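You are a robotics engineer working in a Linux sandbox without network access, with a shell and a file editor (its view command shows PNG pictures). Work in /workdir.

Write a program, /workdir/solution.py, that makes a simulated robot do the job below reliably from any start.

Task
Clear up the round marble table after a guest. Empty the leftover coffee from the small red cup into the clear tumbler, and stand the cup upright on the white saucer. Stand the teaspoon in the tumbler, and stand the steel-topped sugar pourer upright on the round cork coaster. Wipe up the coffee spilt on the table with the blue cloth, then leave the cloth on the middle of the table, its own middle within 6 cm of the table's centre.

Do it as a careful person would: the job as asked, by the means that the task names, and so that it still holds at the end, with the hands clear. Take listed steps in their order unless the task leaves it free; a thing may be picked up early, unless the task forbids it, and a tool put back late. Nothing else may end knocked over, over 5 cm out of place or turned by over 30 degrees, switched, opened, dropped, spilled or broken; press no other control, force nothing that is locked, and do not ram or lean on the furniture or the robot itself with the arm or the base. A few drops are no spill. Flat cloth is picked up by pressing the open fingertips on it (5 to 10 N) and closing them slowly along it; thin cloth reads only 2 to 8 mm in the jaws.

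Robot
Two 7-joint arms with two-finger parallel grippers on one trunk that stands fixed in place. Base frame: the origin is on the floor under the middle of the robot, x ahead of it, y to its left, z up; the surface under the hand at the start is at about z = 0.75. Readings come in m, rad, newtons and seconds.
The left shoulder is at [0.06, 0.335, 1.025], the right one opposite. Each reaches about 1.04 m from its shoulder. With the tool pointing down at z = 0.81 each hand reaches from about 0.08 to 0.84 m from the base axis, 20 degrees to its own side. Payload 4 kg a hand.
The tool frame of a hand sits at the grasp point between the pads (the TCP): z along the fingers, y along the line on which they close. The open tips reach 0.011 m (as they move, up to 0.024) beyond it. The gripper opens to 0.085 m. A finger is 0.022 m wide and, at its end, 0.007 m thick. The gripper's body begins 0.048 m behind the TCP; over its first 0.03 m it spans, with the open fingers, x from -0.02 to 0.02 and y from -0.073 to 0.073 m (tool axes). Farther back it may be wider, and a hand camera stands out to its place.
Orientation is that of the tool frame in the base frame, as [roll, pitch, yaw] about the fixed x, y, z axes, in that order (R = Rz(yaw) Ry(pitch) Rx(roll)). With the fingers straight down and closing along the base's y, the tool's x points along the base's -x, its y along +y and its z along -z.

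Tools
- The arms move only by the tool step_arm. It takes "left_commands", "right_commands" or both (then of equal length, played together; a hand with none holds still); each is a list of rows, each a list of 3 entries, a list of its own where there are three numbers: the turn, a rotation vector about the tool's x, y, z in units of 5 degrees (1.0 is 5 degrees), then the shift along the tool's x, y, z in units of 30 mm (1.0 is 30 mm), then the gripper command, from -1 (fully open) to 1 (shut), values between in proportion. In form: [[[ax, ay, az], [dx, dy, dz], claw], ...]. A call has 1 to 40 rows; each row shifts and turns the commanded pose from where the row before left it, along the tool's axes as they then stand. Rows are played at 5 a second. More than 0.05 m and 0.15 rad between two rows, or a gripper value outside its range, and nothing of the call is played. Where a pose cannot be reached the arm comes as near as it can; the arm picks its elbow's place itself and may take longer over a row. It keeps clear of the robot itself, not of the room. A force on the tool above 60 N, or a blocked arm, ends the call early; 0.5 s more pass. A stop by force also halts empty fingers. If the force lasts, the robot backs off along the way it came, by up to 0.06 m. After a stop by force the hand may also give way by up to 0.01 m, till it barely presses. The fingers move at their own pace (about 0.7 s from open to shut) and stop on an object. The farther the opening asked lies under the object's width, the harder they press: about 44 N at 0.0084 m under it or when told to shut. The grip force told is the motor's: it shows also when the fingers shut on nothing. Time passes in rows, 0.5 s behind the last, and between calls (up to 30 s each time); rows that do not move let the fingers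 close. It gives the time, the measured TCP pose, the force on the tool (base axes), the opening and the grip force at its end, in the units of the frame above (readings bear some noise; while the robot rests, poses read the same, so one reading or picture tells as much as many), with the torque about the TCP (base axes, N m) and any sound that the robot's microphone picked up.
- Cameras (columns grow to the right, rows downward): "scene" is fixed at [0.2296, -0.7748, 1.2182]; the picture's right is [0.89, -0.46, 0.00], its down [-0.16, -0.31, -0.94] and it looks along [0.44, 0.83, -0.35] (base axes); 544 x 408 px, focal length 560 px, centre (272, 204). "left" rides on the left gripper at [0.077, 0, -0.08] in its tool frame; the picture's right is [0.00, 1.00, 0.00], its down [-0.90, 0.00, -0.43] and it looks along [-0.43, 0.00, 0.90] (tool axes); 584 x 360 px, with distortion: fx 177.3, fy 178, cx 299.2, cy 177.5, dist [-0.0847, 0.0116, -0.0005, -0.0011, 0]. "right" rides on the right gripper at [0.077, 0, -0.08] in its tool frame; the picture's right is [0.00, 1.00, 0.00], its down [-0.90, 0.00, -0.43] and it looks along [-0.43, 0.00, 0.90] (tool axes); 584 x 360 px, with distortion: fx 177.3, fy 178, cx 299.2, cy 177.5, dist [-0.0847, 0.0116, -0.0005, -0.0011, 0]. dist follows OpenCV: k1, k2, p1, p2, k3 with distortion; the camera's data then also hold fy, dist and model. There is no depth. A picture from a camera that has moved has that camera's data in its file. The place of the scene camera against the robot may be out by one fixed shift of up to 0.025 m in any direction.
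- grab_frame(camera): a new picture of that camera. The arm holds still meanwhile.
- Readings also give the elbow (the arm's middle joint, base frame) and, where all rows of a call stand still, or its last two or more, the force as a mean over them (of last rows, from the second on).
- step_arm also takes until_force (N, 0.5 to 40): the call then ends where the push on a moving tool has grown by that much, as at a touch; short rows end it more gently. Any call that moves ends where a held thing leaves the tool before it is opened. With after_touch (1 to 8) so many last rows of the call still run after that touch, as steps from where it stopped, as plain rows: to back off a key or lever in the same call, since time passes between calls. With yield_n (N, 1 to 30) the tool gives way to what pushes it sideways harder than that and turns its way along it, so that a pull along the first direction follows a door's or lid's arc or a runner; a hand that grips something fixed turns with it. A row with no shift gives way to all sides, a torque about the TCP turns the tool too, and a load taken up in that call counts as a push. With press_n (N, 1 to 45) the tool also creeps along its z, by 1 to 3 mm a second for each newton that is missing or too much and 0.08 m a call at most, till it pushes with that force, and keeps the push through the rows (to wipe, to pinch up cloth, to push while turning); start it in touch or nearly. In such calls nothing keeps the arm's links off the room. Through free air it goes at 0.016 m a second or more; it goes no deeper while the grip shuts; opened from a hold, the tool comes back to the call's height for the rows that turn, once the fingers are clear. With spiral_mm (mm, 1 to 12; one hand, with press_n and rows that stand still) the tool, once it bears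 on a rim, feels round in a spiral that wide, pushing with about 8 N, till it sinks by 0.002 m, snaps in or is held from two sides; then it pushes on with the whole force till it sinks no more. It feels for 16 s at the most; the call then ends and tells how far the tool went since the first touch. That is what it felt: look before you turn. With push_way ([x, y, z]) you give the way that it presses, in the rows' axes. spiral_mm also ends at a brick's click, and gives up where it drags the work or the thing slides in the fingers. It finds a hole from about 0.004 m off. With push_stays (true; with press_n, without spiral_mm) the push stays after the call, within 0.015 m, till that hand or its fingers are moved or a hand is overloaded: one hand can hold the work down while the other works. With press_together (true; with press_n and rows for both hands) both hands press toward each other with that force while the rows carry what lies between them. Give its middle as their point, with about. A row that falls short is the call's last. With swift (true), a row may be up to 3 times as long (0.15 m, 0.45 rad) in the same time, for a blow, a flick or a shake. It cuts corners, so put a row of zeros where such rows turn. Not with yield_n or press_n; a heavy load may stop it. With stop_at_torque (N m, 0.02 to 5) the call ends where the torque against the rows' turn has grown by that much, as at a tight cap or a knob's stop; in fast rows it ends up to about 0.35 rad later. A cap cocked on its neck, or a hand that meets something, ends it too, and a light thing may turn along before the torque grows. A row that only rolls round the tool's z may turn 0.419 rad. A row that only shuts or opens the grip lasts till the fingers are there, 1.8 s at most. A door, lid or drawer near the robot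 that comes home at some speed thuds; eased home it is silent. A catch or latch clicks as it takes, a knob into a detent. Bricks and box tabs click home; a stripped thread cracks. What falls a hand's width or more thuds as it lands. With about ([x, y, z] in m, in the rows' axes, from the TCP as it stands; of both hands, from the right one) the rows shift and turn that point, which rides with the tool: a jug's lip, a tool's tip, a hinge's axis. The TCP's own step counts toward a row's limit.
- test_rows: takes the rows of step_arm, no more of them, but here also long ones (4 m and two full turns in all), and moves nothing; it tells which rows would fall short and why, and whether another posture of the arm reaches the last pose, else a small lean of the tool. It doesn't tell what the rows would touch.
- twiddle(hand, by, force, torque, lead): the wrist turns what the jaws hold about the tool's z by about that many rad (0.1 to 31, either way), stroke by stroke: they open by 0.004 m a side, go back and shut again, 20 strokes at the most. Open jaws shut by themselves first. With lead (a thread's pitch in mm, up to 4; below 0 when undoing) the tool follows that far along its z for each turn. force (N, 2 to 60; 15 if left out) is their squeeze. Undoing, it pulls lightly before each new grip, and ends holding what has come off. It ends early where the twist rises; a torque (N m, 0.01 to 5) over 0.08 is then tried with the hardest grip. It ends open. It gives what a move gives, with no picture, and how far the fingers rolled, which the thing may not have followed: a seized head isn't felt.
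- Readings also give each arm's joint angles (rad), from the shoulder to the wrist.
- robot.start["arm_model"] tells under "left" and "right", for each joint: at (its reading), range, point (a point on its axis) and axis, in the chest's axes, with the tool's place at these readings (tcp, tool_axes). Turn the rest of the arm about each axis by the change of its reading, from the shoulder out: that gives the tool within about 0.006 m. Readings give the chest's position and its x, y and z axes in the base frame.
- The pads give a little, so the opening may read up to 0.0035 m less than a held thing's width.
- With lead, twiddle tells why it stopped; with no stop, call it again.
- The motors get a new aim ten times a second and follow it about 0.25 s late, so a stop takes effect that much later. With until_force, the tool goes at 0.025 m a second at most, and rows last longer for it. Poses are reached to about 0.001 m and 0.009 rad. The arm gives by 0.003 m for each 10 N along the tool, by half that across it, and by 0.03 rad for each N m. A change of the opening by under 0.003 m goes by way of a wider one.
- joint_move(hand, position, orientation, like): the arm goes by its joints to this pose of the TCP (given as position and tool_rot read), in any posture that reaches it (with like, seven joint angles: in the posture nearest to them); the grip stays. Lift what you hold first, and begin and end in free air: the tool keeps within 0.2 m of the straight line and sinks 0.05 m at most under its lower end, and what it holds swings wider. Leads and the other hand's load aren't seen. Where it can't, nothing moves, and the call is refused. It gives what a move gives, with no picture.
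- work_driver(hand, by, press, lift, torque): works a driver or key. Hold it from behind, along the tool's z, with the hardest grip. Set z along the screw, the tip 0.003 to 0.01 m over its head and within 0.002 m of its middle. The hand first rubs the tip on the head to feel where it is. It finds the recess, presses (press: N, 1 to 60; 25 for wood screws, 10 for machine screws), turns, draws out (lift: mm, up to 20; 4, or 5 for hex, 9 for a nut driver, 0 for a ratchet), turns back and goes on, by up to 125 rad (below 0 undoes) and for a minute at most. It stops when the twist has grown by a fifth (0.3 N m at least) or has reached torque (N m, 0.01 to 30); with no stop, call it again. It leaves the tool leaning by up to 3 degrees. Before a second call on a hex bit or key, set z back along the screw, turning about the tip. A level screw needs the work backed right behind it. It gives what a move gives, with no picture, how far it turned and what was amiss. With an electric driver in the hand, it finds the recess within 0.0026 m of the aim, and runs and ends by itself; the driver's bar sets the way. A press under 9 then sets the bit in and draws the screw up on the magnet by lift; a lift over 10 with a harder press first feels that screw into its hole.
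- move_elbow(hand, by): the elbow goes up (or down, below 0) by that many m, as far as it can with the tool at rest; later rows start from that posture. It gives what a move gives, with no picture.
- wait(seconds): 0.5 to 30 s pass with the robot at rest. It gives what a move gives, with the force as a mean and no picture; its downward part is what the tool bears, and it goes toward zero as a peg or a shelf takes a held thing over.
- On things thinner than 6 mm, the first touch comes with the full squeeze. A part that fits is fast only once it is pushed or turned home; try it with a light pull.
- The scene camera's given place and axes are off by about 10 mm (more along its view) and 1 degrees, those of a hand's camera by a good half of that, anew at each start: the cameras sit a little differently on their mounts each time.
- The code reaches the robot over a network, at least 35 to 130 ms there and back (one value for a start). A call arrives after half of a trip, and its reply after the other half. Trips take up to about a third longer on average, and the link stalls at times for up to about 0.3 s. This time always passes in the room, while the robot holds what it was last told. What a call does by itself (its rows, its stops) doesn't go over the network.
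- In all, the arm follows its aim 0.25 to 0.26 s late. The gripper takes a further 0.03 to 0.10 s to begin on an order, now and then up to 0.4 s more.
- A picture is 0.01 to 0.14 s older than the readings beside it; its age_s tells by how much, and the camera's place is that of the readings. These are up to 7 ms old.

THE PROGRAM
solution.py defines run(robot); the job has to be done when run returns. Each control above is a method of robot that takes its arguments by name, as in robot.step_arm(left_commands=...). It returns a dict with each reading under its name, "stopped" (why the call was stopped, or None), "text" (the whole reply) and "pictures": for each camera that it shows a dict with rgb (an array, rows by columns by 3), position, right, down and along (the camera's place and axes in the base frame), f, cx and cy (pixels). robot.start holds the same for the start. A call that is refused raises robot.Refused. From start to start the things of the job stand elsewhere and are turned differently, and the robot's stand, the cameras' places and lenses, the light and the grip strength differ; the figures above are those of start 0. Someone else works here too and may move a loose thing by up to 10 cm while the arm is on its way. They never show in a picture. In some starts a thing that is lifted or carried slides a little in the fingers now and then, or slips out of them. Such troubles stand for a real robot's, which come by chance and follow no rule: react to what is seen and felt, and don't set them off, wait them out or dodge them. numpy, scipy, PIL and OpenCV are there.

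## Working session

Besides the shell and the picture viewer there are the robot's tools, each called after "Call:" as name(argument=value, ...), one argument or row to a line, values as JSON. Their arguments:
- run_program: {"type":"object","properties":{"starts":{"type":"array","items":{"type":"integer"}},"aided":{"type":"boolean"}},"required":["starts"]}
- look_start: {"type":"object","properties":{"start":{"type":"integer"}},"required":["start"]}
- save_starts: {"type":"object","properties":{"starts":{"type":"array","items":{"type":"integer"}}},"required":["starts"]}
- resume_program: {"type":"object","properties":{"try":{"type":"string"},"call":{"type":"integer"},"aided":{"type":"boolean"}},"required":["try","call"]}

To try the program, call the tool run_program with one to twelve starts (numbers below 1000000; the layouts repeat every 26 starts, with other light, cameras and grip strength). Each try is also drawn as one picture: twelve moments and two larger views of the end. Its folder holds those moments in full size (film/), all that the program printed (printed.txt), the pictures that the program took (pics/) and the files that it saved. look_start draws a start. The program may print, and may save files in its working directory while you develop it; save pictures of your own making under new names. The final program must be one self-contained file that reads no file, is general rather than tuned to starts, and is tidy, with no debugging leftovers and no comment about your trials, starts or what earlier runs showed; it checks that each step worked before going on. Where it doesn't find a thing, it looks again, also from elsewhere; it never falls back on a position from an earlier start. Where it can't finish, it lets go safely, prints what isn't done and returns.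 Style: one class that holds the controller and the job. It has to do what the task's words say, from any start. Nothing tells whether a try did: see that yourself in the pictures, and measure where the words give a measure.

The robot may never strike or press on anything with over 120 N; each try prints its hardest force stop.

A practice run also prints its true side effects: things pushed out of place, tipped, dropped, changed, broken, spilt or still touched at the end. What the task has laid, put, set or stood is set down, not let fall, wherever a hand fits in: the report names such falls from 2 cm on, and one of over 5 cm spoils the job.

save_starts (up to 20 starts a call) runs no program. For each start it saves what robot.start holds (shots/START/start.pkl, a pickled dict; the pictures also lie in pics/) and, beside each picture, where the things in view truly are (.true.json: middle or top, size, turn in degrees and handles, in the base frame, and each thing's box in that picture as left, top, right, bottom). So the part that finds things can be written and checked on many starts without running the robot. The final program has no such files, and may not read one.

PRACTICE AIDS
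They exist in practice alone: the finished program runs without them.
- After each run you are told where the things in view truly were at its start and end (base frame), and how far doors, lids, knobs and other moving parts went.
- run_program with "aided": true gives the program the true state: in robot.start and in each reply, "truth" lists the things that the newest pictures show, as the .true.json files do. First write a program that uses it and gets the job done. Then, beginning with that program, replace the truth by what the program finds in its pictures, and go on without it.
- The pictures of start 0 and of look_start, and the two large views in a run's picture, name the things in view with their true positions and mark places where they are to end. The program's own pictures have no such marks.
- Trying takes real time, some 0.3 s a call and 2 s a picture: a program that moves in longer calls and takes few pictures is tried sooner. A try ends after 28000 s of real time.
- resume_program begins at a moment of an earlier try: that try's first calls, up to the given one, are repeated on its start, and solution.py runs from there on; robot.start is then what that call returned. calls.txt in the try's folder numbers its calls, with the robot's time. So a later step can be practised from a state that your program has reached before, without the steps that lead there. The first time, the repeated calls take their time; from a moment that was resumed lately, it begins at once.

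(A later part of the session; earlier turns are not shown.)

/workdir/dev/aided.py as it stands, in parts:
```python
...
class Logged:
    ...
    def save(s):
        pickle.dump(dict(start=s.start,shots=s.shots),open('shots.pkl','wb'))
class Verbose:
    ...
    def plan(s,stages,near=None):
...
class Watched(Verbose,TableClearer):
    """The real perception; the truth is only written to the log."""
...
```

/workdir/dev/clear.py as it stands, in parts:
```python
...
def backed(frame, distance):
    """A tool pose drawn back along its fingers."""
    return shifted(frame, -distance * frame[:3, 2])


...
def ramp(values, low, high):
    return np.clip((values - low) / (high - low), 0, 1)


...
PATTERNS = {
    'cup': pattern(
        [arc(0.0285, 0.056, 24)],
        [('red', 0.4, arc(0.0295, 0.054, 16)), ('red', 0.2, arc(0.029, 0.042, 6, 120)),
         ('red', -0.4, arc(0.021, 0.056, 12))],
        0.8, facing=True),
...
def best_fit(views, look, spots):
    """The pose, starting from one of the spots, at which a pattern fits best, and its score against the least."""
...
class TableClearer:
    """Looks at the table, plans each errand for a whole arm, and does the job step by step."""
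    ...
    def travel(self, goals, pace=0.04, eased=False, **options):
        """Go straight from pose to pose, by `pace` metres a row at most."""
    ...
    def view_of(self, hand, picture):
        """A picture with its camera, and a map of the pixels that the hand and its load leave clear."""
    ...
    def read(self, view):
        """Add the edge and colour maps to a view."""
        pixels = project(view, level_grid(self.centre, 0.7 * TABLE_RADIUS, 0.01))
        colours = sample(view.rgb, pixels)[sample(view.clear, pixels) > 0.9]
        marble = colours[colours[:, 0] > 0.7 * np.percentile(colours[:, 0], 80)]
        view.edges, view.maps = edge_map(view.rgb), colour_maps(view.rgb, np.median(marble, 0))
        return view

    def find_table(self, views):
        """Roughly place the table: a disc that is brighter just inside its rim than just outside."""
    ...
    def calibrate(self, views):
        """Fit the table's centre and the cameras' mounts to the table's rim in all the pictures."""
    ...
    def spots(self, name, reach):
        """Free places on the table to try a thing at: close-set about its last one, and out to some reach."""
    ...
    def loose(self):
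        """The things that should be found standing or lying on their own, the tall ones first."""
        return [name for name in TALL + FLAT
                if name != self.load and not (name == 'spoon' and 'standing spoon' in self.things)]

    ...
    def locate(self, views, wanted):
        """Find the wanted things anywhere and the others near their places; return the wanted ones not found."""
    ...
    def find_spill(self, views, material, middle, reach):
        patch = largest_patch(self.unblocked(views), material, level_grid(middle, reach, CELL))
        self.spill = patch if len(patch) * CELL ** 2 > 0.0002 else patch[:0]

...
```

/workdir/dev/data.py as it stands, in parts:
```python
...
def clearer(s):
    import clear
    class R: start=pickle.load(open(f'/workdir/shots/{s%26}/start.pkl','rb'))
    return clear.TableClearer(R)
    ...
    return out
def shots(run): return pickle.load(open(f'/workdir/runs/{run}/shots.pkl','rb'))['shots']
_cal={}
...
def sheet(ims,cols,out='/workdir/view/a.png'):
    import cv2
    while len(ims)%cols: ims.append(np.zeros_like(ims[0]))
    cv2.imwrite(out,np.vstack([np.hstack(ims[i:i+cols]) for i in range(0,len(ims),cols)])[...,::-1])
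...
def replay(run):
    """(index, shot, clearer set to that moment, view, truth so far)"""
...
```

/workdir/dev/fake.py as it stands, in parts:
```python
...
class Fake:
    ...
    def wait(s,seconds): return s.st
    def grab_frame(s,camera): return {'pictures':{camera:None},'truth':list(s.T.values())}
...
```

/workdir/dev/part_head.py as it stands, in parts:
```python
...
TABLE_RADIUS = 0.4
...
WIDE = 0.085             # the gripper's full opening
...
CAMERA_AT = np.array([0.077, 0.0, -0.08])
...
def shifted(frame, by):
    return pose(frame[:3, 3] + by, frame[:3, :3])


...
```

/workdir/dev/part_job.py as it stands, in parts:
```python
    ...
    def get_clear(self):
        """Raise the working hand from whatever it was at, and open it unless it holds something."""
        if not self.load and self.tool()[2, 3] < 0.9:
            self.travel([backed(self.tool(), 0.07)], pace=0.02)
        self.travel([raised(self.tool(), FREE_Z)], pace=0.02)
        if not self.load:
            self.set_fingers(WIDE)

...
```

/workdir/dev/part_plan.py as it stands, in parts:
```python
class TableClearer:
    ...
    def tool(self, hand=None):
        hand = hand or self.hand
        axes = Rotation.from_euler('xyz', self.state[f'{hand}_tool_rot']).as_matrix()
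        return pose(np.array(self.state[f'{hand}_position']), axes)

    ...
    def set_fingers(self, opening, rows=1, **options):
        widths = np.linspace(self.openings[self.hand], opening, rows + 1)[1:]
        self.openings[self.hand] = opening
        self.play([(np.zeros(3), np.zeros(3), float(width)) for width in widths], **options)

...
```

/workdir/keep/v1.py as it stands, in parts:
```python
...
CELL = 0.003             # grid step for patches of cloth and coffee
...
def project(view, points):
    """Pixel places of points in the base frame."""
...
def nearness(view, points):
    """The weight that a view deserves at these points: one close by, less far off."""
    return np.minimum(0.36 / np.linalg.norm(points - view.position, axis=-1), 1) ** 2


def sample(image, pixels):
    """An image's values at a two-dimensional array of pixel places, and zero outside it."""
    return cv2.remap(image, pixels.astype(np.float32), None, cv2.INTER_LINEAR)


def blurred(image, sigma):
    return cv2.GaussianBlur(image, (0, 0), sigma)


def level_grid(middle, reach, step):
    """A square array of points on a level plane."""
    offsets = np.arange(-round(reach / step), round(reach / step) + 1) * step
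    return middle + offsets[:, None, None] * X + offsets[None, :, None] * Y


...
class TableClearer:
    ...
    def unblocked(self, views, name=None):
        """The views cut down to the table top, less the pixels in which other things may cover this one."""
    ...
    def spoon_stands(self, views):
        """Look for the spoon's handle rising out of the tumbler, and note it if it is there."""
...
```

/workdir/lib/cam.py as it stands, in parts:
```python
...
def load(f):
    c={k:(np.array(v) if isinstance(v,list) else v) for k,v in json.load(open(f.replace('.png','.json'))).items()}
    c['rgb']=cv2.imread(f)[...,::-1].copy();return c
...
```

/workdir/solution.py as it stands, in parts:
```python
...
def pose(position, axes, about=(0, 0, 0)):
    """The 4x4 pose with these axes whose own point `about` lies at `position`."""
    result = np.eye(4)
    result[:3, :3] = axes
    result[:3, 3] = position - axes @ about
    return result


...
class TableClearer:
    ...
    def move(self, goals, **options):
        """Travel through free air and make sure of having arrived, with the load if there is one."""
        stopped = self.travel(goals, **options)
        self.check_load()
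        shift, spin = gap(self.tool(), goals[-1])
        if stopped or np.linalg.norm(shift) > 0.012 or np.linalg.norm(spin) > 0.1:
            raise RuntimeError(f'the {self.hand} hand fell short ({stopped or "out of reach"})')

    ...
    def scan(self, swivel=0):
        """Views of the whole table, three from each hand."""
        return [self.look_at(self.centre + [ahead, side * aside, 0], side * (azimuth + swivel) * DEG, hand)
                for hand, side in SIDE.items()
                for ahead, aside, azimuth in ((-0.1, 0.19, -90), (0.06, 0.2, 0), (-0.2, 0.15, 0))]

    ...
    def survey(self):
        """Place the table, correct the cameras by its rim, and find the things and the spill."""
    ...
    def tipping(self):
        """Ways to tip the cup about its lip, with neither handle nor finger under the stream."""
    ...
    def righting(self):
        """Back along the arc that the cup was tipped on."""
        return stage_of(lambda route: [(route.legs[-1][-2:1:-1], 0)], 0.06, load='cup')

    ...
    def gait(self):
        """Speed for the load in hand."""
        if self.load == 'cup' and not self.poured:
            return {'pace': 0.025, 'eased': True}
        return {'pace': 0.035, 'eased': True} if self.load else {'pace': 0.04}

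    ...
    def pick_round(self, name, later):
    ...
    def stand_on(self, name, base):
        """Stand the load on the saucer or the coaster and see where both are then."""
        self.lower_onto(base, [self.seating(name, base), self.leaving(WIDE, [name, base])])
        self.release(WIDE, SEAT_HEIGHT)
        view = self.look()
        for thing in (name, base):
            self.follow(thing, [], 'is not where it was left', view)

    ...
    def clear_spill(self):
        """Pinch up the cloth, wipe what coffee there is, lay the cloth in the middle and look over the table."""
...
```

```bash
cd /workdir && cat > dev/pics.py <<'EOF'
"""Dev only: views from the pictures that an unaided try saved."""
import sys,glob,json,os,cv2;sys.path.insert(0,'/workdir/dev')
from data import *;from clear import *
np.set_printoptions(precision=3,suppress=True,linewidth=200)
def picture(f):
    p={k:(np.array(v) if isinstance(v,list) else v) for k,v in json.load(open(f[:-4]+'.json')).items()};p['rgb']=cv2.imread(f)[...,::-1].copy();return p
def view(j,f,width=WIDE):
    p=picture(f);h=f[:-4].split('_')[-1];C=np.array([p['right'],p['down'],p['along']]);M=np.array([[0,1,0],[-.902,0,-.432],[-.432,0,.902]])
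    R=Rotation.from_matrix(C.T@M);j.state=dict(j.state);j.state[h+'_tool_rot']=R.as_euler('xyz');j.state[h+'_position']=p['position']-R.apply(CAMERA_AT);j.state[h+'_gripper_width']=width
    return j.view_of(h,p)
def opened(run):
    F=[f for f in sorted(glob.glob(f'/workdir/runs/{run}/pics/*.png')) if 'scene' not in f and os.path.basename(f)[:3].isdigit()]
    j=clearer(0);W=[view(j,f) for f in F[:8]];j.find_table(W[:2]);j.calibrate(W);W=[j.read(view(j,f)) for f in F[:8]]
    j.locate(W,j.loose());j.find_spill(W,'amber',j.centre,TABLE_RADIUS);return j,F,W
EOF
cat > /tmp/a.py <<'EOF'
import sys;sys.path.insert(0,'/workdir/dev')
from pics import *
j,F,W=opened('027_start15');print(j.centre,{k:v[:2,3] for k,v in j.things.items()})
for f in F[8:26]:
    v=j.read(view(j,f));r=[]
    for n in('tumbler','cup'):
        fr,m=best_fit([v],PATTERNS[n],j.spots(n,.08));r.append((n,fr[:2,3],round(m,2)))
    print(os.path.basename(f),v.position,r)
EOF
OMP_NUM_THREADS=1 python /tmp/a.py
```

```text
[ 0.603 -0.001  0.75 ] {'tissue box': array([ 0.845, -0.001]), 'tumbler': array([ 0.581, -0.138]), 'cup': array([ 0.598, -0.309]), 'pourer': array([0.629, 0.37 ]), 'cloth': array([0.431, 0.143]), 'coaster': array([0.806, 0.199]), 'saucer': array([ 0.794, -0.199]), 'spoon': array([ 0.391, -0.207])}
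024_right.png [ 0.585 -0.292  0.983] [('tumbler', array([ 0.566, -0.179]), np.float64(0.43)), ('cup', array([ 0.595, -0.307]), np.float64(1.5))]
026_right.png [ 0.594 -0.311  0.945] [('tumbler', array([ 0.659, -0.174]), np.float64(0.29)), ('cup', array([ 0.594, -0.307]), np.float64(1.43))]
029_right.png [ 0.609 -0.335  0.897] [('tumbler', array([ 0.604, -0.213]), np.float64(0.09)), ('cup', array([ 0.597, -0.309]), np.float64(1.54))]
036_right.png [ 0.548 -0.243  1.12 ] [('tumbler', array([ 0.58 , -0.138]), np.float64(1.34)), ('cup', array([ 0.591, -0.32 ]), np.float64(1.4))]
039_right.png [ 0.517 -0.311  1.12 ] [('tumbler', array([ 0.579, -0.138]), np.float64(1.48)), ('cup', array([ 0.593, -0.319]), np.float64(1.38))]
041_right.png [ 0.554 -0.372  1.12 ] [('tumbler', array([ 0.58 , -0.137]), np.float64(1.42)), ('cup', array([ 0.593, -0.319]), np.float64(1.46))]
045_right.png [ 0.615 -0.376  0.974] [('tumbler', array([ 0.581, -0.135]), np.float64(1.38)), ('cup', array([ 0.593, -0.321]), np.float64(1.54))]
047_right.png [ 0.607 -0.348  0.941] [('tumbler', array([ 0.581, -0.135]), np.float64(1.03)), ('cup', array([ 0.594, -0.322]), np.float64(1.49))]
050_right.png [ 0.598 -0.318  0.898] [('tumbler', array([ 0.585, -0.128]), np.float64(0.4)), ('cup', array([ 0.595, -0.323]), np.float64(1.31))]
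054_right.png [ 0.581 -0.253  1.02 ] [('tumbler', array([ 0.581, -0.139]), np.float64(1.45)), ('cup', array([ 0.58 , -0.253]), np.float64(1.24))]
057_right.png [ 0.579 -0.124  0.987] [('tumbler', array([ 0.583, -0.123]), np.float64(1.37)), ('cup', array([ 0.63 , -0.232]), np.float64(1.17))]
063_right.png [ 0.606 -0.162  1.02 ] [('tumbler', array([ 0.577, -0.112]), np.float64(0.81)), ('cup', array([ 0.643, -0.238]), np.float64(0.73))]
065_right.png [ 0.668 -0.349  1.064] [('tumbler', array([ 0.575, -0.111]), np.float64(1.43)), ('cup', array([ 0.673, -0.344]), np.float64(0.86))]
072_right.png [ 0.644 -0.374  1.11 ] [('tumbler', array([ 0.575, -0.111]), np.float64(1.2)), ('cup', array([ 0.639, -0.378]), np.float64(1.09))]
074_right.png [ 0.596 -0.313  1.109] [('tumbler', array([ 0.575, -0.112]), np.float64(1.34)), ('cup', array([ 0.589, -0.311]), np.float64(1.09))]
076_right.png [ 0.714 -0.416  1.113] [('tumbler', array([ 0.576, -0.112]), np.float64(0.98)), ('cup', array([ 0.549, -0.255]), np.float64(0.52))]
080_right.png [ 0.709 -0.304  0.966] [('tumbler', array([ 0.573, -0.11 ]), np.float64(1.4)), ('cup', array([ 0.612, -0.238]), np.float64(0.57))]
086_right.png [ 0.755 -0.253  1.011] [('tumbler', array([ 0.574, -0.112]), np.float64(1.52)), ('cup', array([ 0.653, -0.264]), np.float64(0.26))]
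```

```bash
cd /workdir/runs/027_start15 && python - <<'EOF'
import cv2,numpy as np,json
ims=[cv2.resize(cv2.imread(f'pics/{n}_right.png')[60:360,130:470],None,fx=1.3,fy=1.3) for n in ['050','054','057','063','065','080']]
im=np.vstack([np.hstack(ims[:3]),np.hstack(ims[3:])])
cv2.imwrite('/workdir/view/a.png',(im*1.4).clip(0,255).astype(np.uint8))
EOF
```

```text
(no output)
```

View /workdir/view/a.png

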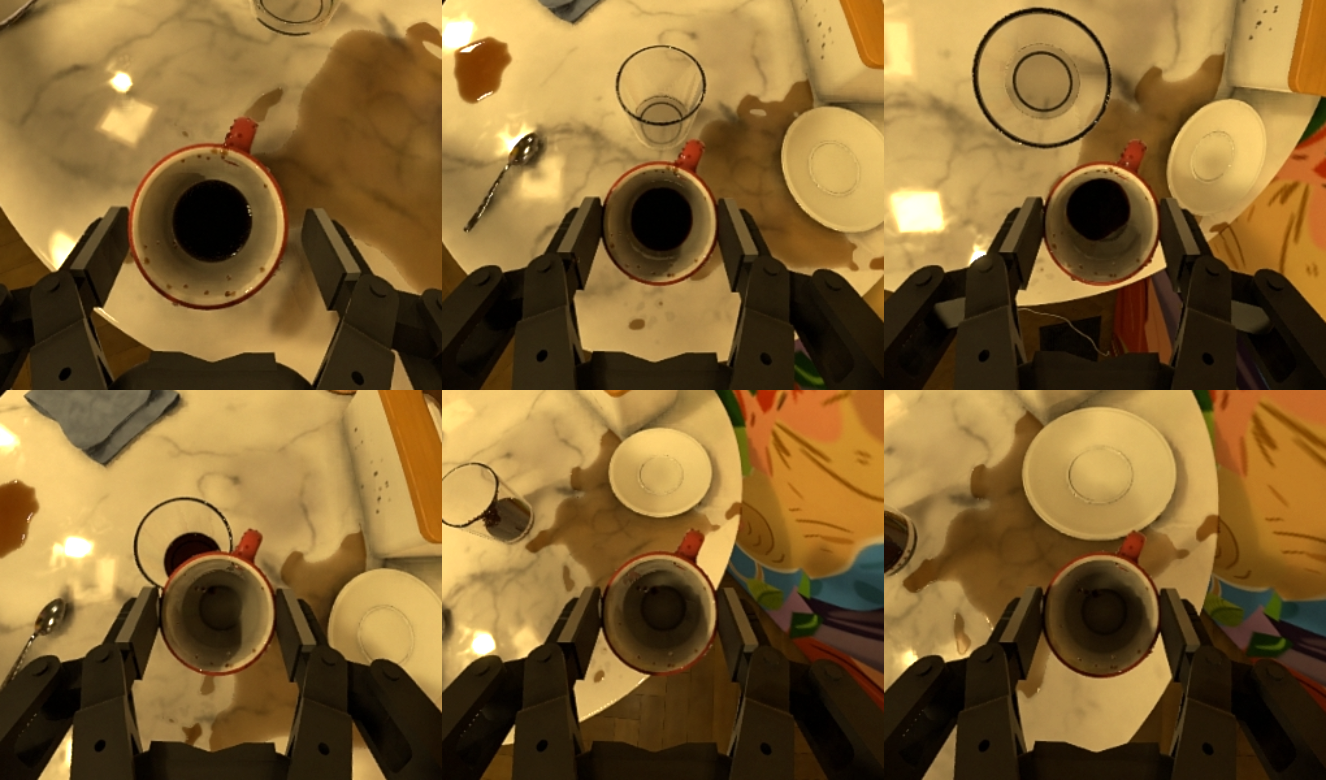

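```bash
cd /workdir && cat >> dev/aided.py <<'EOF'
def run_splash(robot):
    """Dev only: the cup is emptied on the table beside the old spill."""
    j=Watched(robot)
    try:
        j.survey();real=j.things['tumbler']
        j.pick_round('cup',[j.tipping()])
        j.things['tumbler']=pose(j.spill.mean(0)+[.03,0,-.03],np.eye(3));j.things['pourer2']=None;del j.things['pourer2']
        leg=j.plan([j.tipping(),j.righting()]).legs[0]
        j.move(leg[:3],**j.gait());j.move(leg[3:],pace=.02);j.robot.wait(seconds=1.5);j.move(leg[2:-1][::-1]);j.things['tumbler']=real
        j.poured=True;j.stand_on('cup','saucer')
        j.find_spill(j.scan(),'amber',j.centre,TABLE_RADIUS)
        j.clear_spill()
    finally: j.robot.save()
EOF
printf "import sys;sys.path.insert(0,'/workdir/dev')\nfrom aided import run_splash as run\n" > solution.py
```

```text
(no output)
```

Call:
run_program(
  starts=[26],
  aided=true,
)

```text
start 26: the program crashed; ended at 70 s after 23 calls; force stops 0; side effects: espresso cup is still touched; picture: runs/030_start26/film.png
truly, at the start (base frame, m): espresso cup middle [0.608, -0.295, 0.778], turned 150.0 degrees; tumbler middle [0.618, -0.113, 0.796], turned 118.0 degrees; saucer middle [0.773, -0.195, 0.76], turned -6.0 degrees; teaspoon middle [0.461, -0.126, 0.757], turned -157.0 degrees; sugar pourer middle [0.739, 0.284, 0.817], turned -174.0 degrees; coaster middle [0.611, 0.222, 0.753], turned 6.0 degrees; microfibre cloth middle [0.426, 0.197, 0.757]; round marble table top [0.603, 0.05, 0.75], turned -90.0 degrees
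truly, at the end (base frame, m): espresso cup middle [0.606, -0.297, 0.778], turned 150.0 degrees; tumbler middle [0.618, -0.113, 0.796], turned 118.0 degrees; saucer middle [0.773, -0.195, 0.76], turned -6.0 degrees; teaspoon middle [0.461, -0.126, 0.757], turned -157.0 degrees; sugar pourer middle [0.739, 0.284, 0.817], turned -174.0 degrees; coaster middle [0.611, 0.222, 0.753], turned 6.0 degrees; microfibre cloth middle [0.426, 0.197, 0.757]; round marble table top [0.603, 0.05, 0.75], turned -90.0 degrees; tissue box middle [0.85, 0.05, 0.791], turned -90.0 degrees; bamboo lid middle [0.85, 0.05, 0.834], turned -90.0 degrees
Traceback (most recent call last):
  File "/workdir/dev/aided.py", line 147, in run_splash
    leg=j.plan([j.tipping(),j.righting()]).legs[0]
        ~~~~~~^^^^^^^^^^^^^^^^^^^^^^^^^^^^
  File "/workdir/dev/aided.py", line 47, in plan
    try: r=super().plan(stages,near)
           ~~~~~~~~~~~~^^^^^^^^^^^^^
  File "/workdir/dev/clear.py", line 731, in plan
    raise RuntimeError('there is no clear way for the arm')
RuntimeError: there is no clear way for the arm
```

```bash
cd /workdir && python - <<'EOF'
s=open('dev/aided.py').read();s=s[:s.index('def run_splash')]
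s+='''def run_splash(robot):
    """Dev only: the full cup is let fall, to have a splash to practise on."""
    j=Watched(robot)
    try:
        j.survey()
        j.pick_round('cup',[j.tipping()])
        j.move([shifted(j.tool(),.12*Z)],**j.gait());j.load=None;j.set_fingers(WIDE);j.get_clear()
        j.locate(j.scan(),j.loose())
        pickle.dump({k:getattr(j,k) for k in('mounts','centre','things','spill','resting','hand','openings','arms')},open('state.pkl','wb'))
    finally: j.robot.save()
'''
open('dev/aided.py','w').write(s)
EOF
```

```text
(no output)
```

Call:
run_program(
  starts=[26,41,28,30],
  aided=true,
)

```text
start 26: the program ran to its end; ended at 115 s after 43 calls; force stops 0; side effects: espresso cup tipped; spilled 27 ml or g; something was spilt; picture: runs/031_start26/film.png
truly, at the start (base frame, m): espresso cup middle [0.608, -0.295, 0.778], turned 150.0 degrees; tumbler middle [0.618, -0.113, 0.796], turned 118.0 degrees; saucer middle [0.773, -0.195, 0.76], turned -6.0 degrees; teaspoon middle [0.461, -0.126, 0.757], turned -157.0 degrees; sugar pourer middle [0.739, 0.284, 0.817], turned -174.0 degrees; coaster middle [0.611, 0.222, 0.753], turned 6.0 degrees; microfibre cloth middle [0.426, 0.197, 0.757]; round marble table top [0.603, 0.05, 0.75], turned -90.0 degrees
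truly, at the end (base frame, m): espresso cup middle [0.668, -0.219, 0.787], turned 111.0 degrees; tumbler middle [0.618, -0.113, 0.796], turned 118.0 degrees; saucer middle [0.773, -0.195, 0.76], turned -7.0 degrees; teaspoon middle [0.461, -0.126, 0.757], turned -157.0 degrees; sugar pourer middle [0.739, 0.284, 0.817], turned -174.0 degrees; coaster middle [0.611, 0.222, 0.753], turned 6.0 degrees; microfibre cloth middle [0.426, 0.197, 0.757]; round marble table top [0.603, 0.05, 0.75], turned -90.0 degrees

start 41: the program ran to its end; ended at 123 s after 43 calls; force stops 0; side effects: espresso cup broken; spilled 30 ml or g; espresso cup was dropped, not set down; something was spilt; picture: runs/031_start41/film.png
truly, at the start (base frame, m): espresso cup middle [0.595, -0.296, 0.778], turned 103.0 degrees; tumbler middle [0.58, -0.136, 0.796], turned 80.0 degrees; saucer middle [0.79, -0.199, 0.76], turned 180.0 degrees; teaspoon middle [0.387, -0.208, 0.757], turned 56.0 degrees; sugar pourer middle [0.63, 0.37, 0.817], turned -87.0 degrees; coaster middle [0.808, 0.2, 0.753], turned 95.0 degrees; microfibre cloth middle [0.426, 0.147, 0.757]; round marble table top [0.603, 0.0, 0.75], turned -90.0 degrees
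truly, at the end (base frame, m): espresso cup middle [8.02, -18.992, -59.979], turned -162.0 degrees; tumbler middle [0.58, -0.136, 0.796], turned 80.0 degrees; saucer middle [0.79, -0.199, 0.76], turned 179.0 degrees; teaspoon middle [0.387, -0.208, 0.757], turned 56.0 degrees; sugar pourer middle [0.63, 0.37, 0.817], turned -87.0 degrees; coaster middle [0.808, 0.2, 0.753], turned 95.0 degrees; microfibre cloth middle [0.426, 0.147, 0.757]; round marble table top [0.603, 0.0, 0.75], turned -90.0 degrees

start 28: the program ran to its end; ended at 114 s after 42 calls; force stops 0; side effects: espresso cup tipped; spilled 29 ml or g; espresso cup was dropped, not set down; something was spilt; picture: runs/031_start28/film.png
truly, at the start (base frame, m): espresso cup middle [0.634, -0.175, 0.778], turned -125.0 degrees; tumbler middle [0.518, 0.043, 0.796], turned -151.0 degrees; saucer middle [0.685, -0.026, 0.76], turned -176.0 degrees; teaspoon middle [0.484, -0.103, 0.757], turned 138.0 degrees; sugar pourer middle [0.785, 0.439, 0.817], turned -5.0 degrees; coaster middle [0.723, 0.198, 0.753], turned -50.0 degrees; microfibre cloth middle [0.476, 0.247, 0.757]; round marble table top [0.653, 0.1, 0.75], turned -90.0 degrees
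truly, at the end (base frame, m): espresso cup middle [0.588, -0.168, 0.772], turned -88.0 degrees; tumbler middle [0.518, 0.043, 0.796], turned -151.0 degrees; saucer middle [0.685, -0.026, 0.76], turned -176.0 degrees; teaspoon middle [0.484, -0.103, 0.757], turned 138.0 degrees; sugar pourer middle [0.785, 0.439, 0.817], turned -5.0 degrees; coaster middle [0.723, 0.198, 0.753], turned -50.0 degrees; microfibre cloth middle [0.476, 0.247, 0.757]; round marble table top [0.653, 0.1, 0.75], turned -90.0 degrees

start 30: the program ran to its end; ended at 118 s after 43 calls; force stops 0; side effects: spilled 28 ml or g; espresso cup was dropped, not set down; something was spilt; picture: runs/031_start30/film.png
truly, at the start (base frame, m): espresso cup middle [0.56, -0.219, 0.778], turned 151.0 degrees; tumbler middle [0.525, 0.02, 0.796], turned 153.0 degrees; saucer middle [0.736, -0.184, 0.76], turned -169.0 degrees; teaspoon middle [0.384, -0.136, 0.757], turned -163.0 degrees; sugar pourer middle [0.61, 0.323, 0.817], turned -61.0 degrees; coaster middle [0.688, 0.148, 0.753], turned 74.0 degrees; microfibre cloth middle [0.426, 0.197, 0.757]; round marble table top [0.603, 0.05, 0.75], turned -90.0 degrees
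truly, at the end (base frame, m): espresso cup middle [0.537, -0.163, 0.778], turned 63.0 degrees; tumbler middle [0.525, 0.02, 0.796], turned 153.0 degrees; saucer middle [0.736, -0.184, 0.76], turned -169.0 degrees; teaspoon middle [0.384, -0.136, 0.757], turned -163.0 degrees; sugar pourer middle [0.61, 0.323, 0.817], turned -61.0 degrees; coaster middle [0.688, 0.148, 0.753], turned 74.0 degrees; microfibre cloth middle [0.426, 0.197, 0.757]; round marble table top [0.603, 0.05, 0.75], turned -90.0 degrees
```

```bash
cd /workdir && grep -n "grip<grip\|set_fingers<grip" runs/031_start30/log.txt runs/031_start41/log.txt | cut -c1-150; cat > solution.py <<'EOF'
import sys;sys.path.insert(0,'/workdir/dev')
from clear import *
import pickle
def run(robot):
    robot.start['arm_model']=pickle.load(open('/workdir/shots/0/start.pkl','rb'))['arm_model']
    j=TableClearer(robot);j.hand='right';j.openings['right']=0
    H=float(open('/workdir/H').read())
    j.travel([shifted(j.tool(),H*Z)],pace=.02,eased=True);j.set_fingers(.068,2);robot.wait(seconds=2);j.set_fingers(WIDE);j.travel([backed(j.tool(),.1)])
    robot.grab_frame(camera='right')
EOF
echo 0.015 > H
```

```text
runs/031_start30/log.txt:43:23 step_arm right 1 play<set_fingers<grip<pick_round {} t 75.7 p [0.5647, -0.2255, 0.7899] F [0.0, 0.4, 0.6] w 0.0599 31.4
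runs/031_start41/log.txt:43:23 step_arm right 1 play<set_fingers<grip<pick_round {} t 76.3 p [0.5896, -0.3021, 0.7887] F [1.1, -0.4, 0.9] w 0.0601 35.
```

Call:
resume_program(
  try="027_start15",
  call=23,
  aided=true,
)

```text
start 15: the program ran to its end; ended at 77 s after 6 calls; force stops 0; side effects: none; picture: runs/032_start15/film.png
truly, at the start (base frame, m): espresso cup middle [0.594, -0.296, 0.778], turned 103.0 degrees; tumbler middle [0.58, -0.136, 0.796], turned 80.0 degrees; saucer middle [0.79, -0.199, 0.76], turned 179.0 degrees; teaspoon middle [0.387, -0.208, 0.757], turned 56.0 degrees; sugar pourer middle [0.63, 0.37, 0.817], turned -87.0 degrees; coaster middle [0.808, 0.2, 0.753], turned 95.0 degrees; microfibre cloth middle [0.426, 0.147, 0.757]; round marble table top [0.603, 0.0, 0.75], turned -90.0 degrees
truly, at the end (base frame, m): espresso cup middle [0.594, -0.297, 0.778], turned 100.0 degrees; tumbler middle [0.58, -0.136, 0.796], turned 80.0 degrees; saucer middle [0.79, -0.199, 0.76], turned 179.0 degrees; teaspoon middle [0.387, -0.208, 0.757], turned 56.0 degrees; sugar pourer middle [0.63, 0.37, 0.817], turned -87.0 degrees; coaster middle [0.808, 0.2, 0.753], turned 95.0 degrees; microfibre cloth middle [0.426, 0.147, 0.757]; round marble table top [0.603, 0.0, 0.75], turned -90.0 degrees; bamboo lid middle [0.85, 0.0, 0.834], turned -90.0 degrees; tissue middle [0.846, 0.0, 0.818]; tissue box middle [0.85, 0.0, 0.791], turned -90.0 degrees
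```

```bash
cd /workdir && echo 0.03 > H
```

```text
(no output)
```

Call:
resume_program(
  try="027_start15",
  call=23,
  aided=true,
)

```text
start 15: the program ran to its end; ended at 78 s after 6 calls; force stops 0; side effects: espresso cup tipped; spilled 29 ml or g; something was spilt; picture: runs/033_start15/film.png
truly, at the start (base frame, m): espresso cup middle [0.594, -0.296, 0.778], turned 103.0 degrees; tumbler middle [0.58, -0.136, 0.796], turned 80.0 degrees; saucer middle [0.79, -0.199, 0.76], turned 179.0 degrees; teaspoon middle [0.387, -0.208, 0.757], turned 56.0 degrees; sugar pourer middle [0.63, 0.37, 0.817], turned -87.0 degrees; coaster middle [0.808, 0.2, 0.753], turned 95.0 degrees; microfibre cloth middle [0.426, 0.147, 0.757]; round marble table top [0.603, 0.0, 0.75], turned -90.0 degrees
truly, at the end (base frame, m): espresso cup middle [0.659, -0.297, 0.772], turned 50.0 degrees; tumbler middle [0.58, -0.136, 0.796], turned 80.0 degrees; saucer middle [0.79, -0.199, 0.76], turned 179.0 degrees; teaspoon middle [0.387, -0.208, 0.757], turned 56.0 degrees; sugar pourer middle [0.63, 0.37, 0.817], turned -87.0 degrees; coaster middle [0.808, 0.2, 0.753], turned 95.0 degrees; microfibre cloth middle [0.426, 0.147, 0.757]; round marble table top [0.603, 0.0, 0.75], turned -90.0 degrees; bamboo lid middle [0.85, 0.0, 0.834], turned -90.0 degrees; tissue middle [0.846, 0.0, 0.818]; tissue box middle [0.85, 0.0, 0.791], turned -90.0 degrees
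```

```bash
cd /workdir && echo 0.055 > H
```

```text
(no output)
```

Call:
resume_program(
  try="027_start15",
  call=23,
  aided=true,
)

```text
start 15: the program ran to its end; ended at 79 s after 6 calls; force stops 0; side effects: spilled 4 ml or g; something was spilt; picture: runs/034_start15/film.png
truly, at the start (base frame, m): espresso cup middle [0.594, -0.296, 0.778], turned 103.0 degrees; tumbler middle [0.58, -0.136, 0.796], turned 80.0 degrees; saucer middle [0.79, -0.199, 0.76], turned 179.0 degrees; teaspoon middle [0.387, -0.208, 0.757], turned 56.0 degrees; sugar pourer middle [0.63, 0.37, 0.817], turned -87.0 degrees; coaster middle [0.808, 0.2, 0.753], turned 95.0 degrees; microfibre cloth middle [0.426, 0.147, 0.757]; round marble table top [0.603, 0.0, 0.75], turned -90.0 degrees
truly, at the end (base frame, m): espresso cup middle [0.604, -0.302, 0.778], turned 91.0 degrees; tumbler middle [0.58, -0.136, 0.796], turned 80.0 degrees; saucer middle [0.79, -0.199, 0.76], turned 179.0 degrees; teaspoon middle [0.387, -0.208, 0.757], turned 56.0 degrees; sugar pourer middle [0.63, 0.37, 0.817], turned -87.0 degrees; coaster middle [0.808, 0.2, 0.753], turned 95.0 degrees; microfibre cloth middle [0.426, 0.147, 0.757]; round marble table top [0.603, 0.0, 0.75], turned -90.0 degrees; bamboo lid middle [0.85, 0.0, 0.834], turned -90.0 degrees; tissue middle [0.846, 0.0, 0.818]; tissue box middle [0.85, 0.0, 0.791], turned -90.0 degrees
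```

Call:
save_starts(
  starts=[15],
)

```text
shots/15: start.pkl, pics/000_scene.true.json, pics/000_right.true.json, pics/000_left.true.json
```

View /workdir/runs/034_start15/film.png

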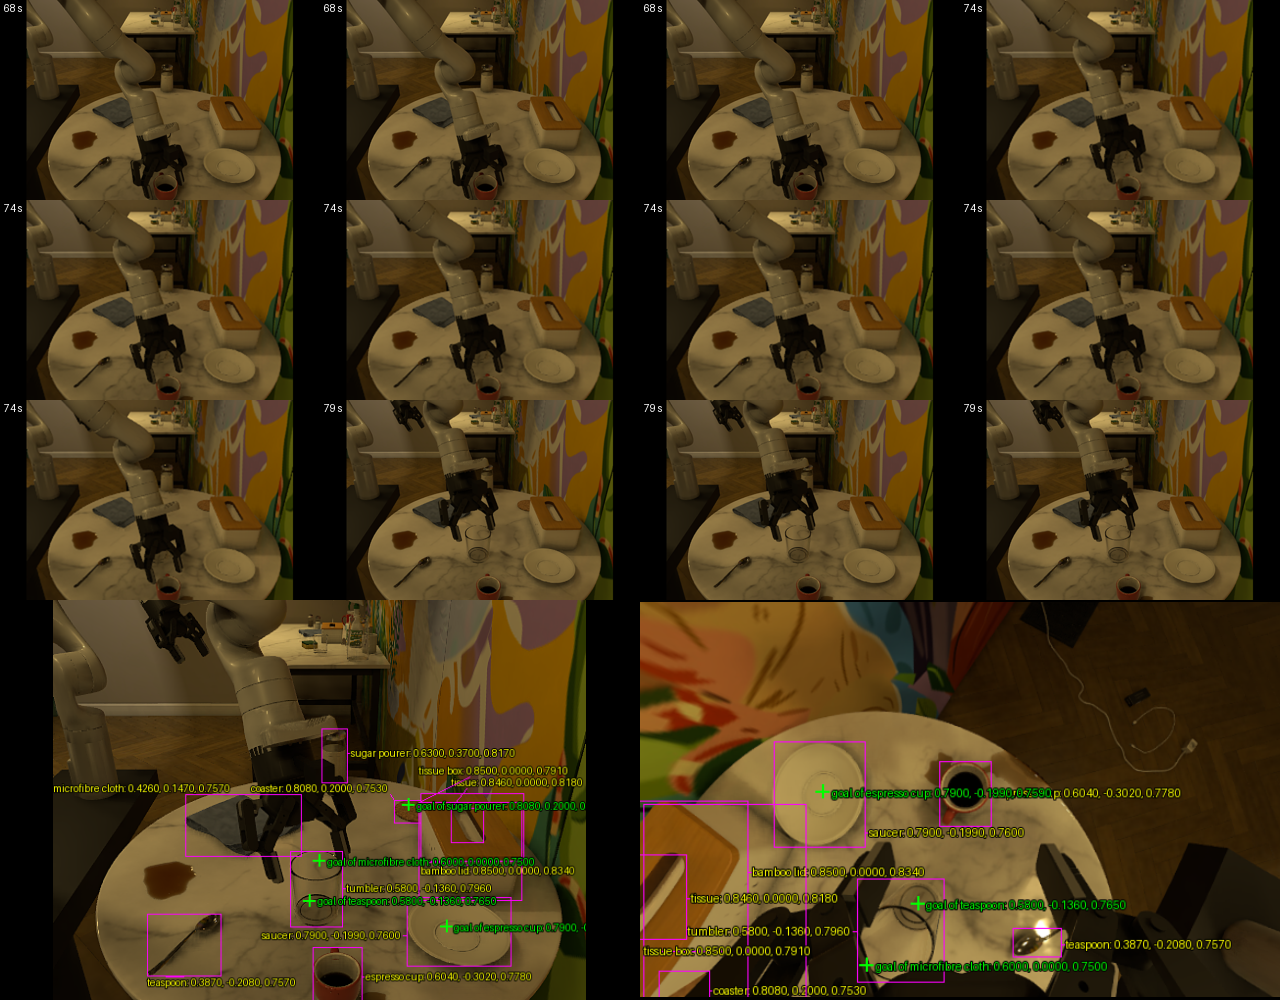

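```bash
cd /workdir && python - <<'EOF'
import cv2,numpy as np,glob
ims=[]
for r in ['031_start30','031_start28','031_start26','033_start15']:
    f=sorted(glob.glob(f'runs/{r}/pics/*_right.png'))[-2 if r!='033_start15' else -1];ims.append(cv2.imread(f))
cv2.imwrite('view/a.png',np.vstack([np.hstack(ims[:2]),np.hstack(ims[2:])]))
EOF
```

```text
(no output)
```

View /workdir/view/a.png

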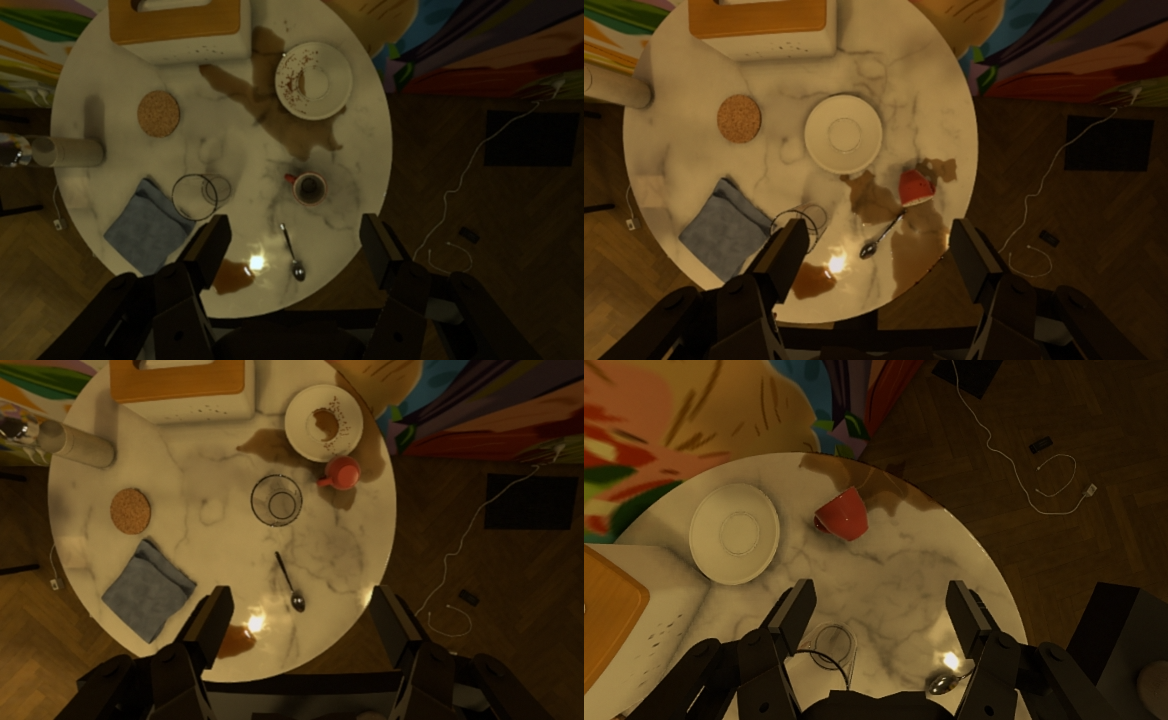

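```bash
cd /workdir && cp keep/v1.py solution.py && rm -f H && cat > /tmp/sets.py <<'EOF'
import sys;sys.path.insert(0,'/workdir/dev')
from pics import *
import pickle
def final_views(run):
    if os.path.exists(f'/workdir/runs/{run}/shots.pkl'):
        R=list(replay(run));n=len(R);W=[]
        for i,x,j,V,T in replay(run):
            if i>=n-6: W.append(V())
        j.load=None;j.locate(W,[]);return j,W
    j,F,_=opened(run);W=[j.read(view(j,f)) for f in F[-6:]]
    j.things.pop('spoon');j.locate(W,[n for n in j.loose() if n!='spoon']);j.things.pop('spoon',None);j.spoon_stands(W);return j,W
out={}
for run in sys.argv[1:]:
    j,W=final_views(run);g=level_grid(j.centre,TABLE_RADIUS,CELL);U=j.unblocked(W);C=[];Wt=[]
    for v in U:
        px=project(v,level_grid(j.centre,.28,.01));col=sample(v.rgb,px)[sample(v.clear,px)>.9];white=np.median(col[col[:,0]>.7*np.percentile(col[:,0],80)],0)
        L=np.log((blurred(v.rgb,.7)+4)/(white+4));px=project(v,g);C.append(sample(L,px));Wt.append(sample(v.clear,px)*nearness(v,g))
    pickle.dump((np.array(C),np.array(Wt)),open(f'/tmp/mos_{run}.pkl','wb'))
EOF
export OMP_NUM_THREADS=1; (python /tmp/sets.py 031_start30 031_start28 031_start26 027_start15 027_start13 027_start14 027_start16 026_start52 026_start58 > /tmp/o1.txt 2>&1 &); python /tmp/sets.py 018_start27 018_start28 018_start31 018_start33 014_start26 014_start29 014_start30 014_start35 012_start1 012_start2 012_start5 012_start7 2>&1 | tail -5; sleep 45; cat /tmp/o1.txt; ls /tmp/mos_* | wc -l
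```

```text
18
```

```bash
cd /workdir && sleep 30; cat > /tmp/b.py <<'EOF'
import sys;sys.path.insert(0,'/workdir/dev')
from pics import *
import pickle
ims=[]
for f in sorted(glob.glob('/tmp/mos_*.pkl'))[::-1]:
    C,W=pickle.load(open(f,'rb'));r,g,b=C.transpose(3,0,1,2);warm,yel=r-g,g-b
    m=ramp(yel,0.15,0.3)*ramp(warm,0.02,0.08)
    tot=blurred((m*W).sum(0)/np.maximum(W.sum(0),.3),.8)
    rgb=(np.exp((C*W[...,None]).sum(0)/np.maximum(W.sum(0),1e-3)[...,None])*200*(W.sum(0)>.01)[...,None]).clip(0,255).astype(np.uint8).copy()
    cs,_=cv2.findContours(np.uint8(tot>.45),cv2.RETR_LIST,cv2.CHAIN_APPROX_NONE);cv2.drawContours(rgb,cs,-1,(0,255,0),1)
    n,l,st,_=cv2.connectedComponentsWithStats(np.uint8(tot>.45));a=sorted(st[1:,4]*.09)[::-1][:4]
    rgb=cv2.resize(rgb[::-1,::-1],(220,220),interpolation=cv2.INTER_AREA).copy();cv2.putText(rgb,f[9:-4],(2,12),0,.4,(255,0,0));cv2.putText(rgb,str(np.round(a,1)),(2,215),0,.4,(255,255,0));ims.append(rgb)
sheet(ims,6)
EOF
python /tmp/b.py
```

```text
(no output)
```

View /workdir/view/a.png

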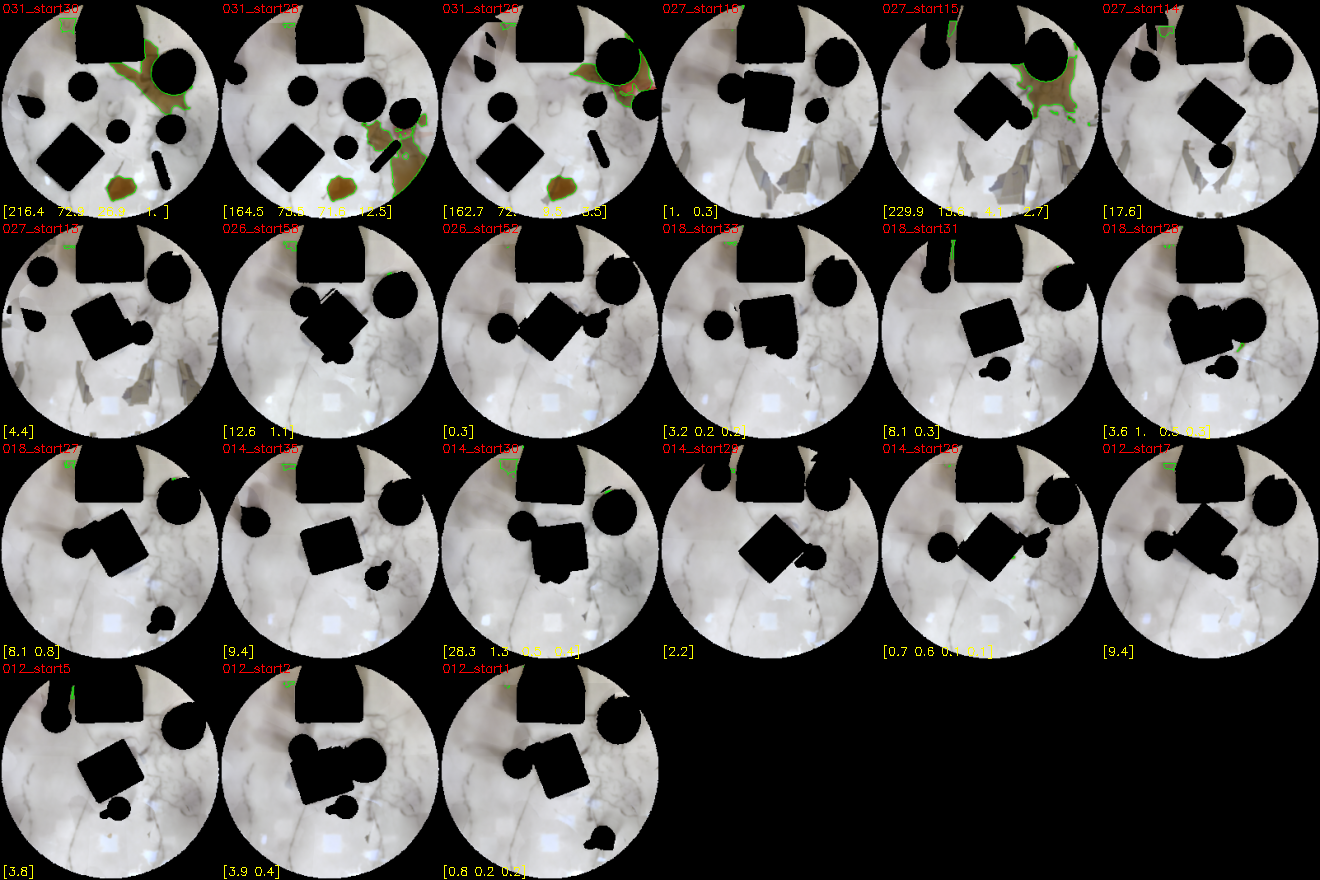

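```bash
cd /workdir && cat > /tmp/b2.py <<'EOF'
import sys;sys.path.insert(0,'/workdir/dev')
from pics import *
import pickle
for f in sorted(glob.glob('/tmp/mos_*.pkl'))[::-1]:
    C,W=pickle.load(open(f,'rb'));r,g,b=C.transpose(3,0,1,2);warm,yel=r-g,g-b;o=[]
    for lo,hi in((.2,.35),(.25,.4),(.3,.45),(.35,.5)):
        m=ramp(yel,lo,hi)*ramp(warm,0.04,0.1)
        tot=blurred((m*W).sum(0)/np.maximum(W.sum(0),.3),.8)
        n,l,st,_=cv2.connectedComponentsWithStats(np.uint8(tot>.45));o.append(np.round(sorted(st[1:,4]*.09)[::-1][:3],0).astype(int).tolist())
    print(f[9:-4],o)
EOF
python /tmp/b2.py
```

```text
031_start30 [[211, 71, 18], [204, 69, 3], [196, 68, 0], [187, 67, 0]]
031_start28 [[155, 71, 70], [144, 68, 68], [126, 67, 64], [91, 66, 59]]
031_start26 [[150, 71, 3], [138, 69, 3], [68, 52, 49], [66, 50, 44]]
027_start16 [[], [], [], []]
027_start15 [[221, 9, 4], [204, 3, 3], [174, 3, 3], [127, 3, 2]]
027_start14 [[7], [2], [], []]
027_start13 [[], [], [], []]
026_start58 [[2, 1, 1], [], [], []]
026_start52 [[], [], [], []]
018_start33 [[], [], [], []]
018_start31 [[4], [2], [], []]
018_start28 [[3], [3], [3], [2]]
018_start27 [[0, 0], [], [], []]
014_start35 [[1, 0], [], [], []]
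014_start30 [[16, 1], [5, 1], [1, 0, 0], [0]]
014_start29 [[], [], [], []]
014_start26 [[1], [1], [0], [0]]
012_start7 [[4], [], [], []]
012_start5 [[0], [], [], []]
012_start2 [[], [], [], []]
012_start1 [[], [], [], []]
```

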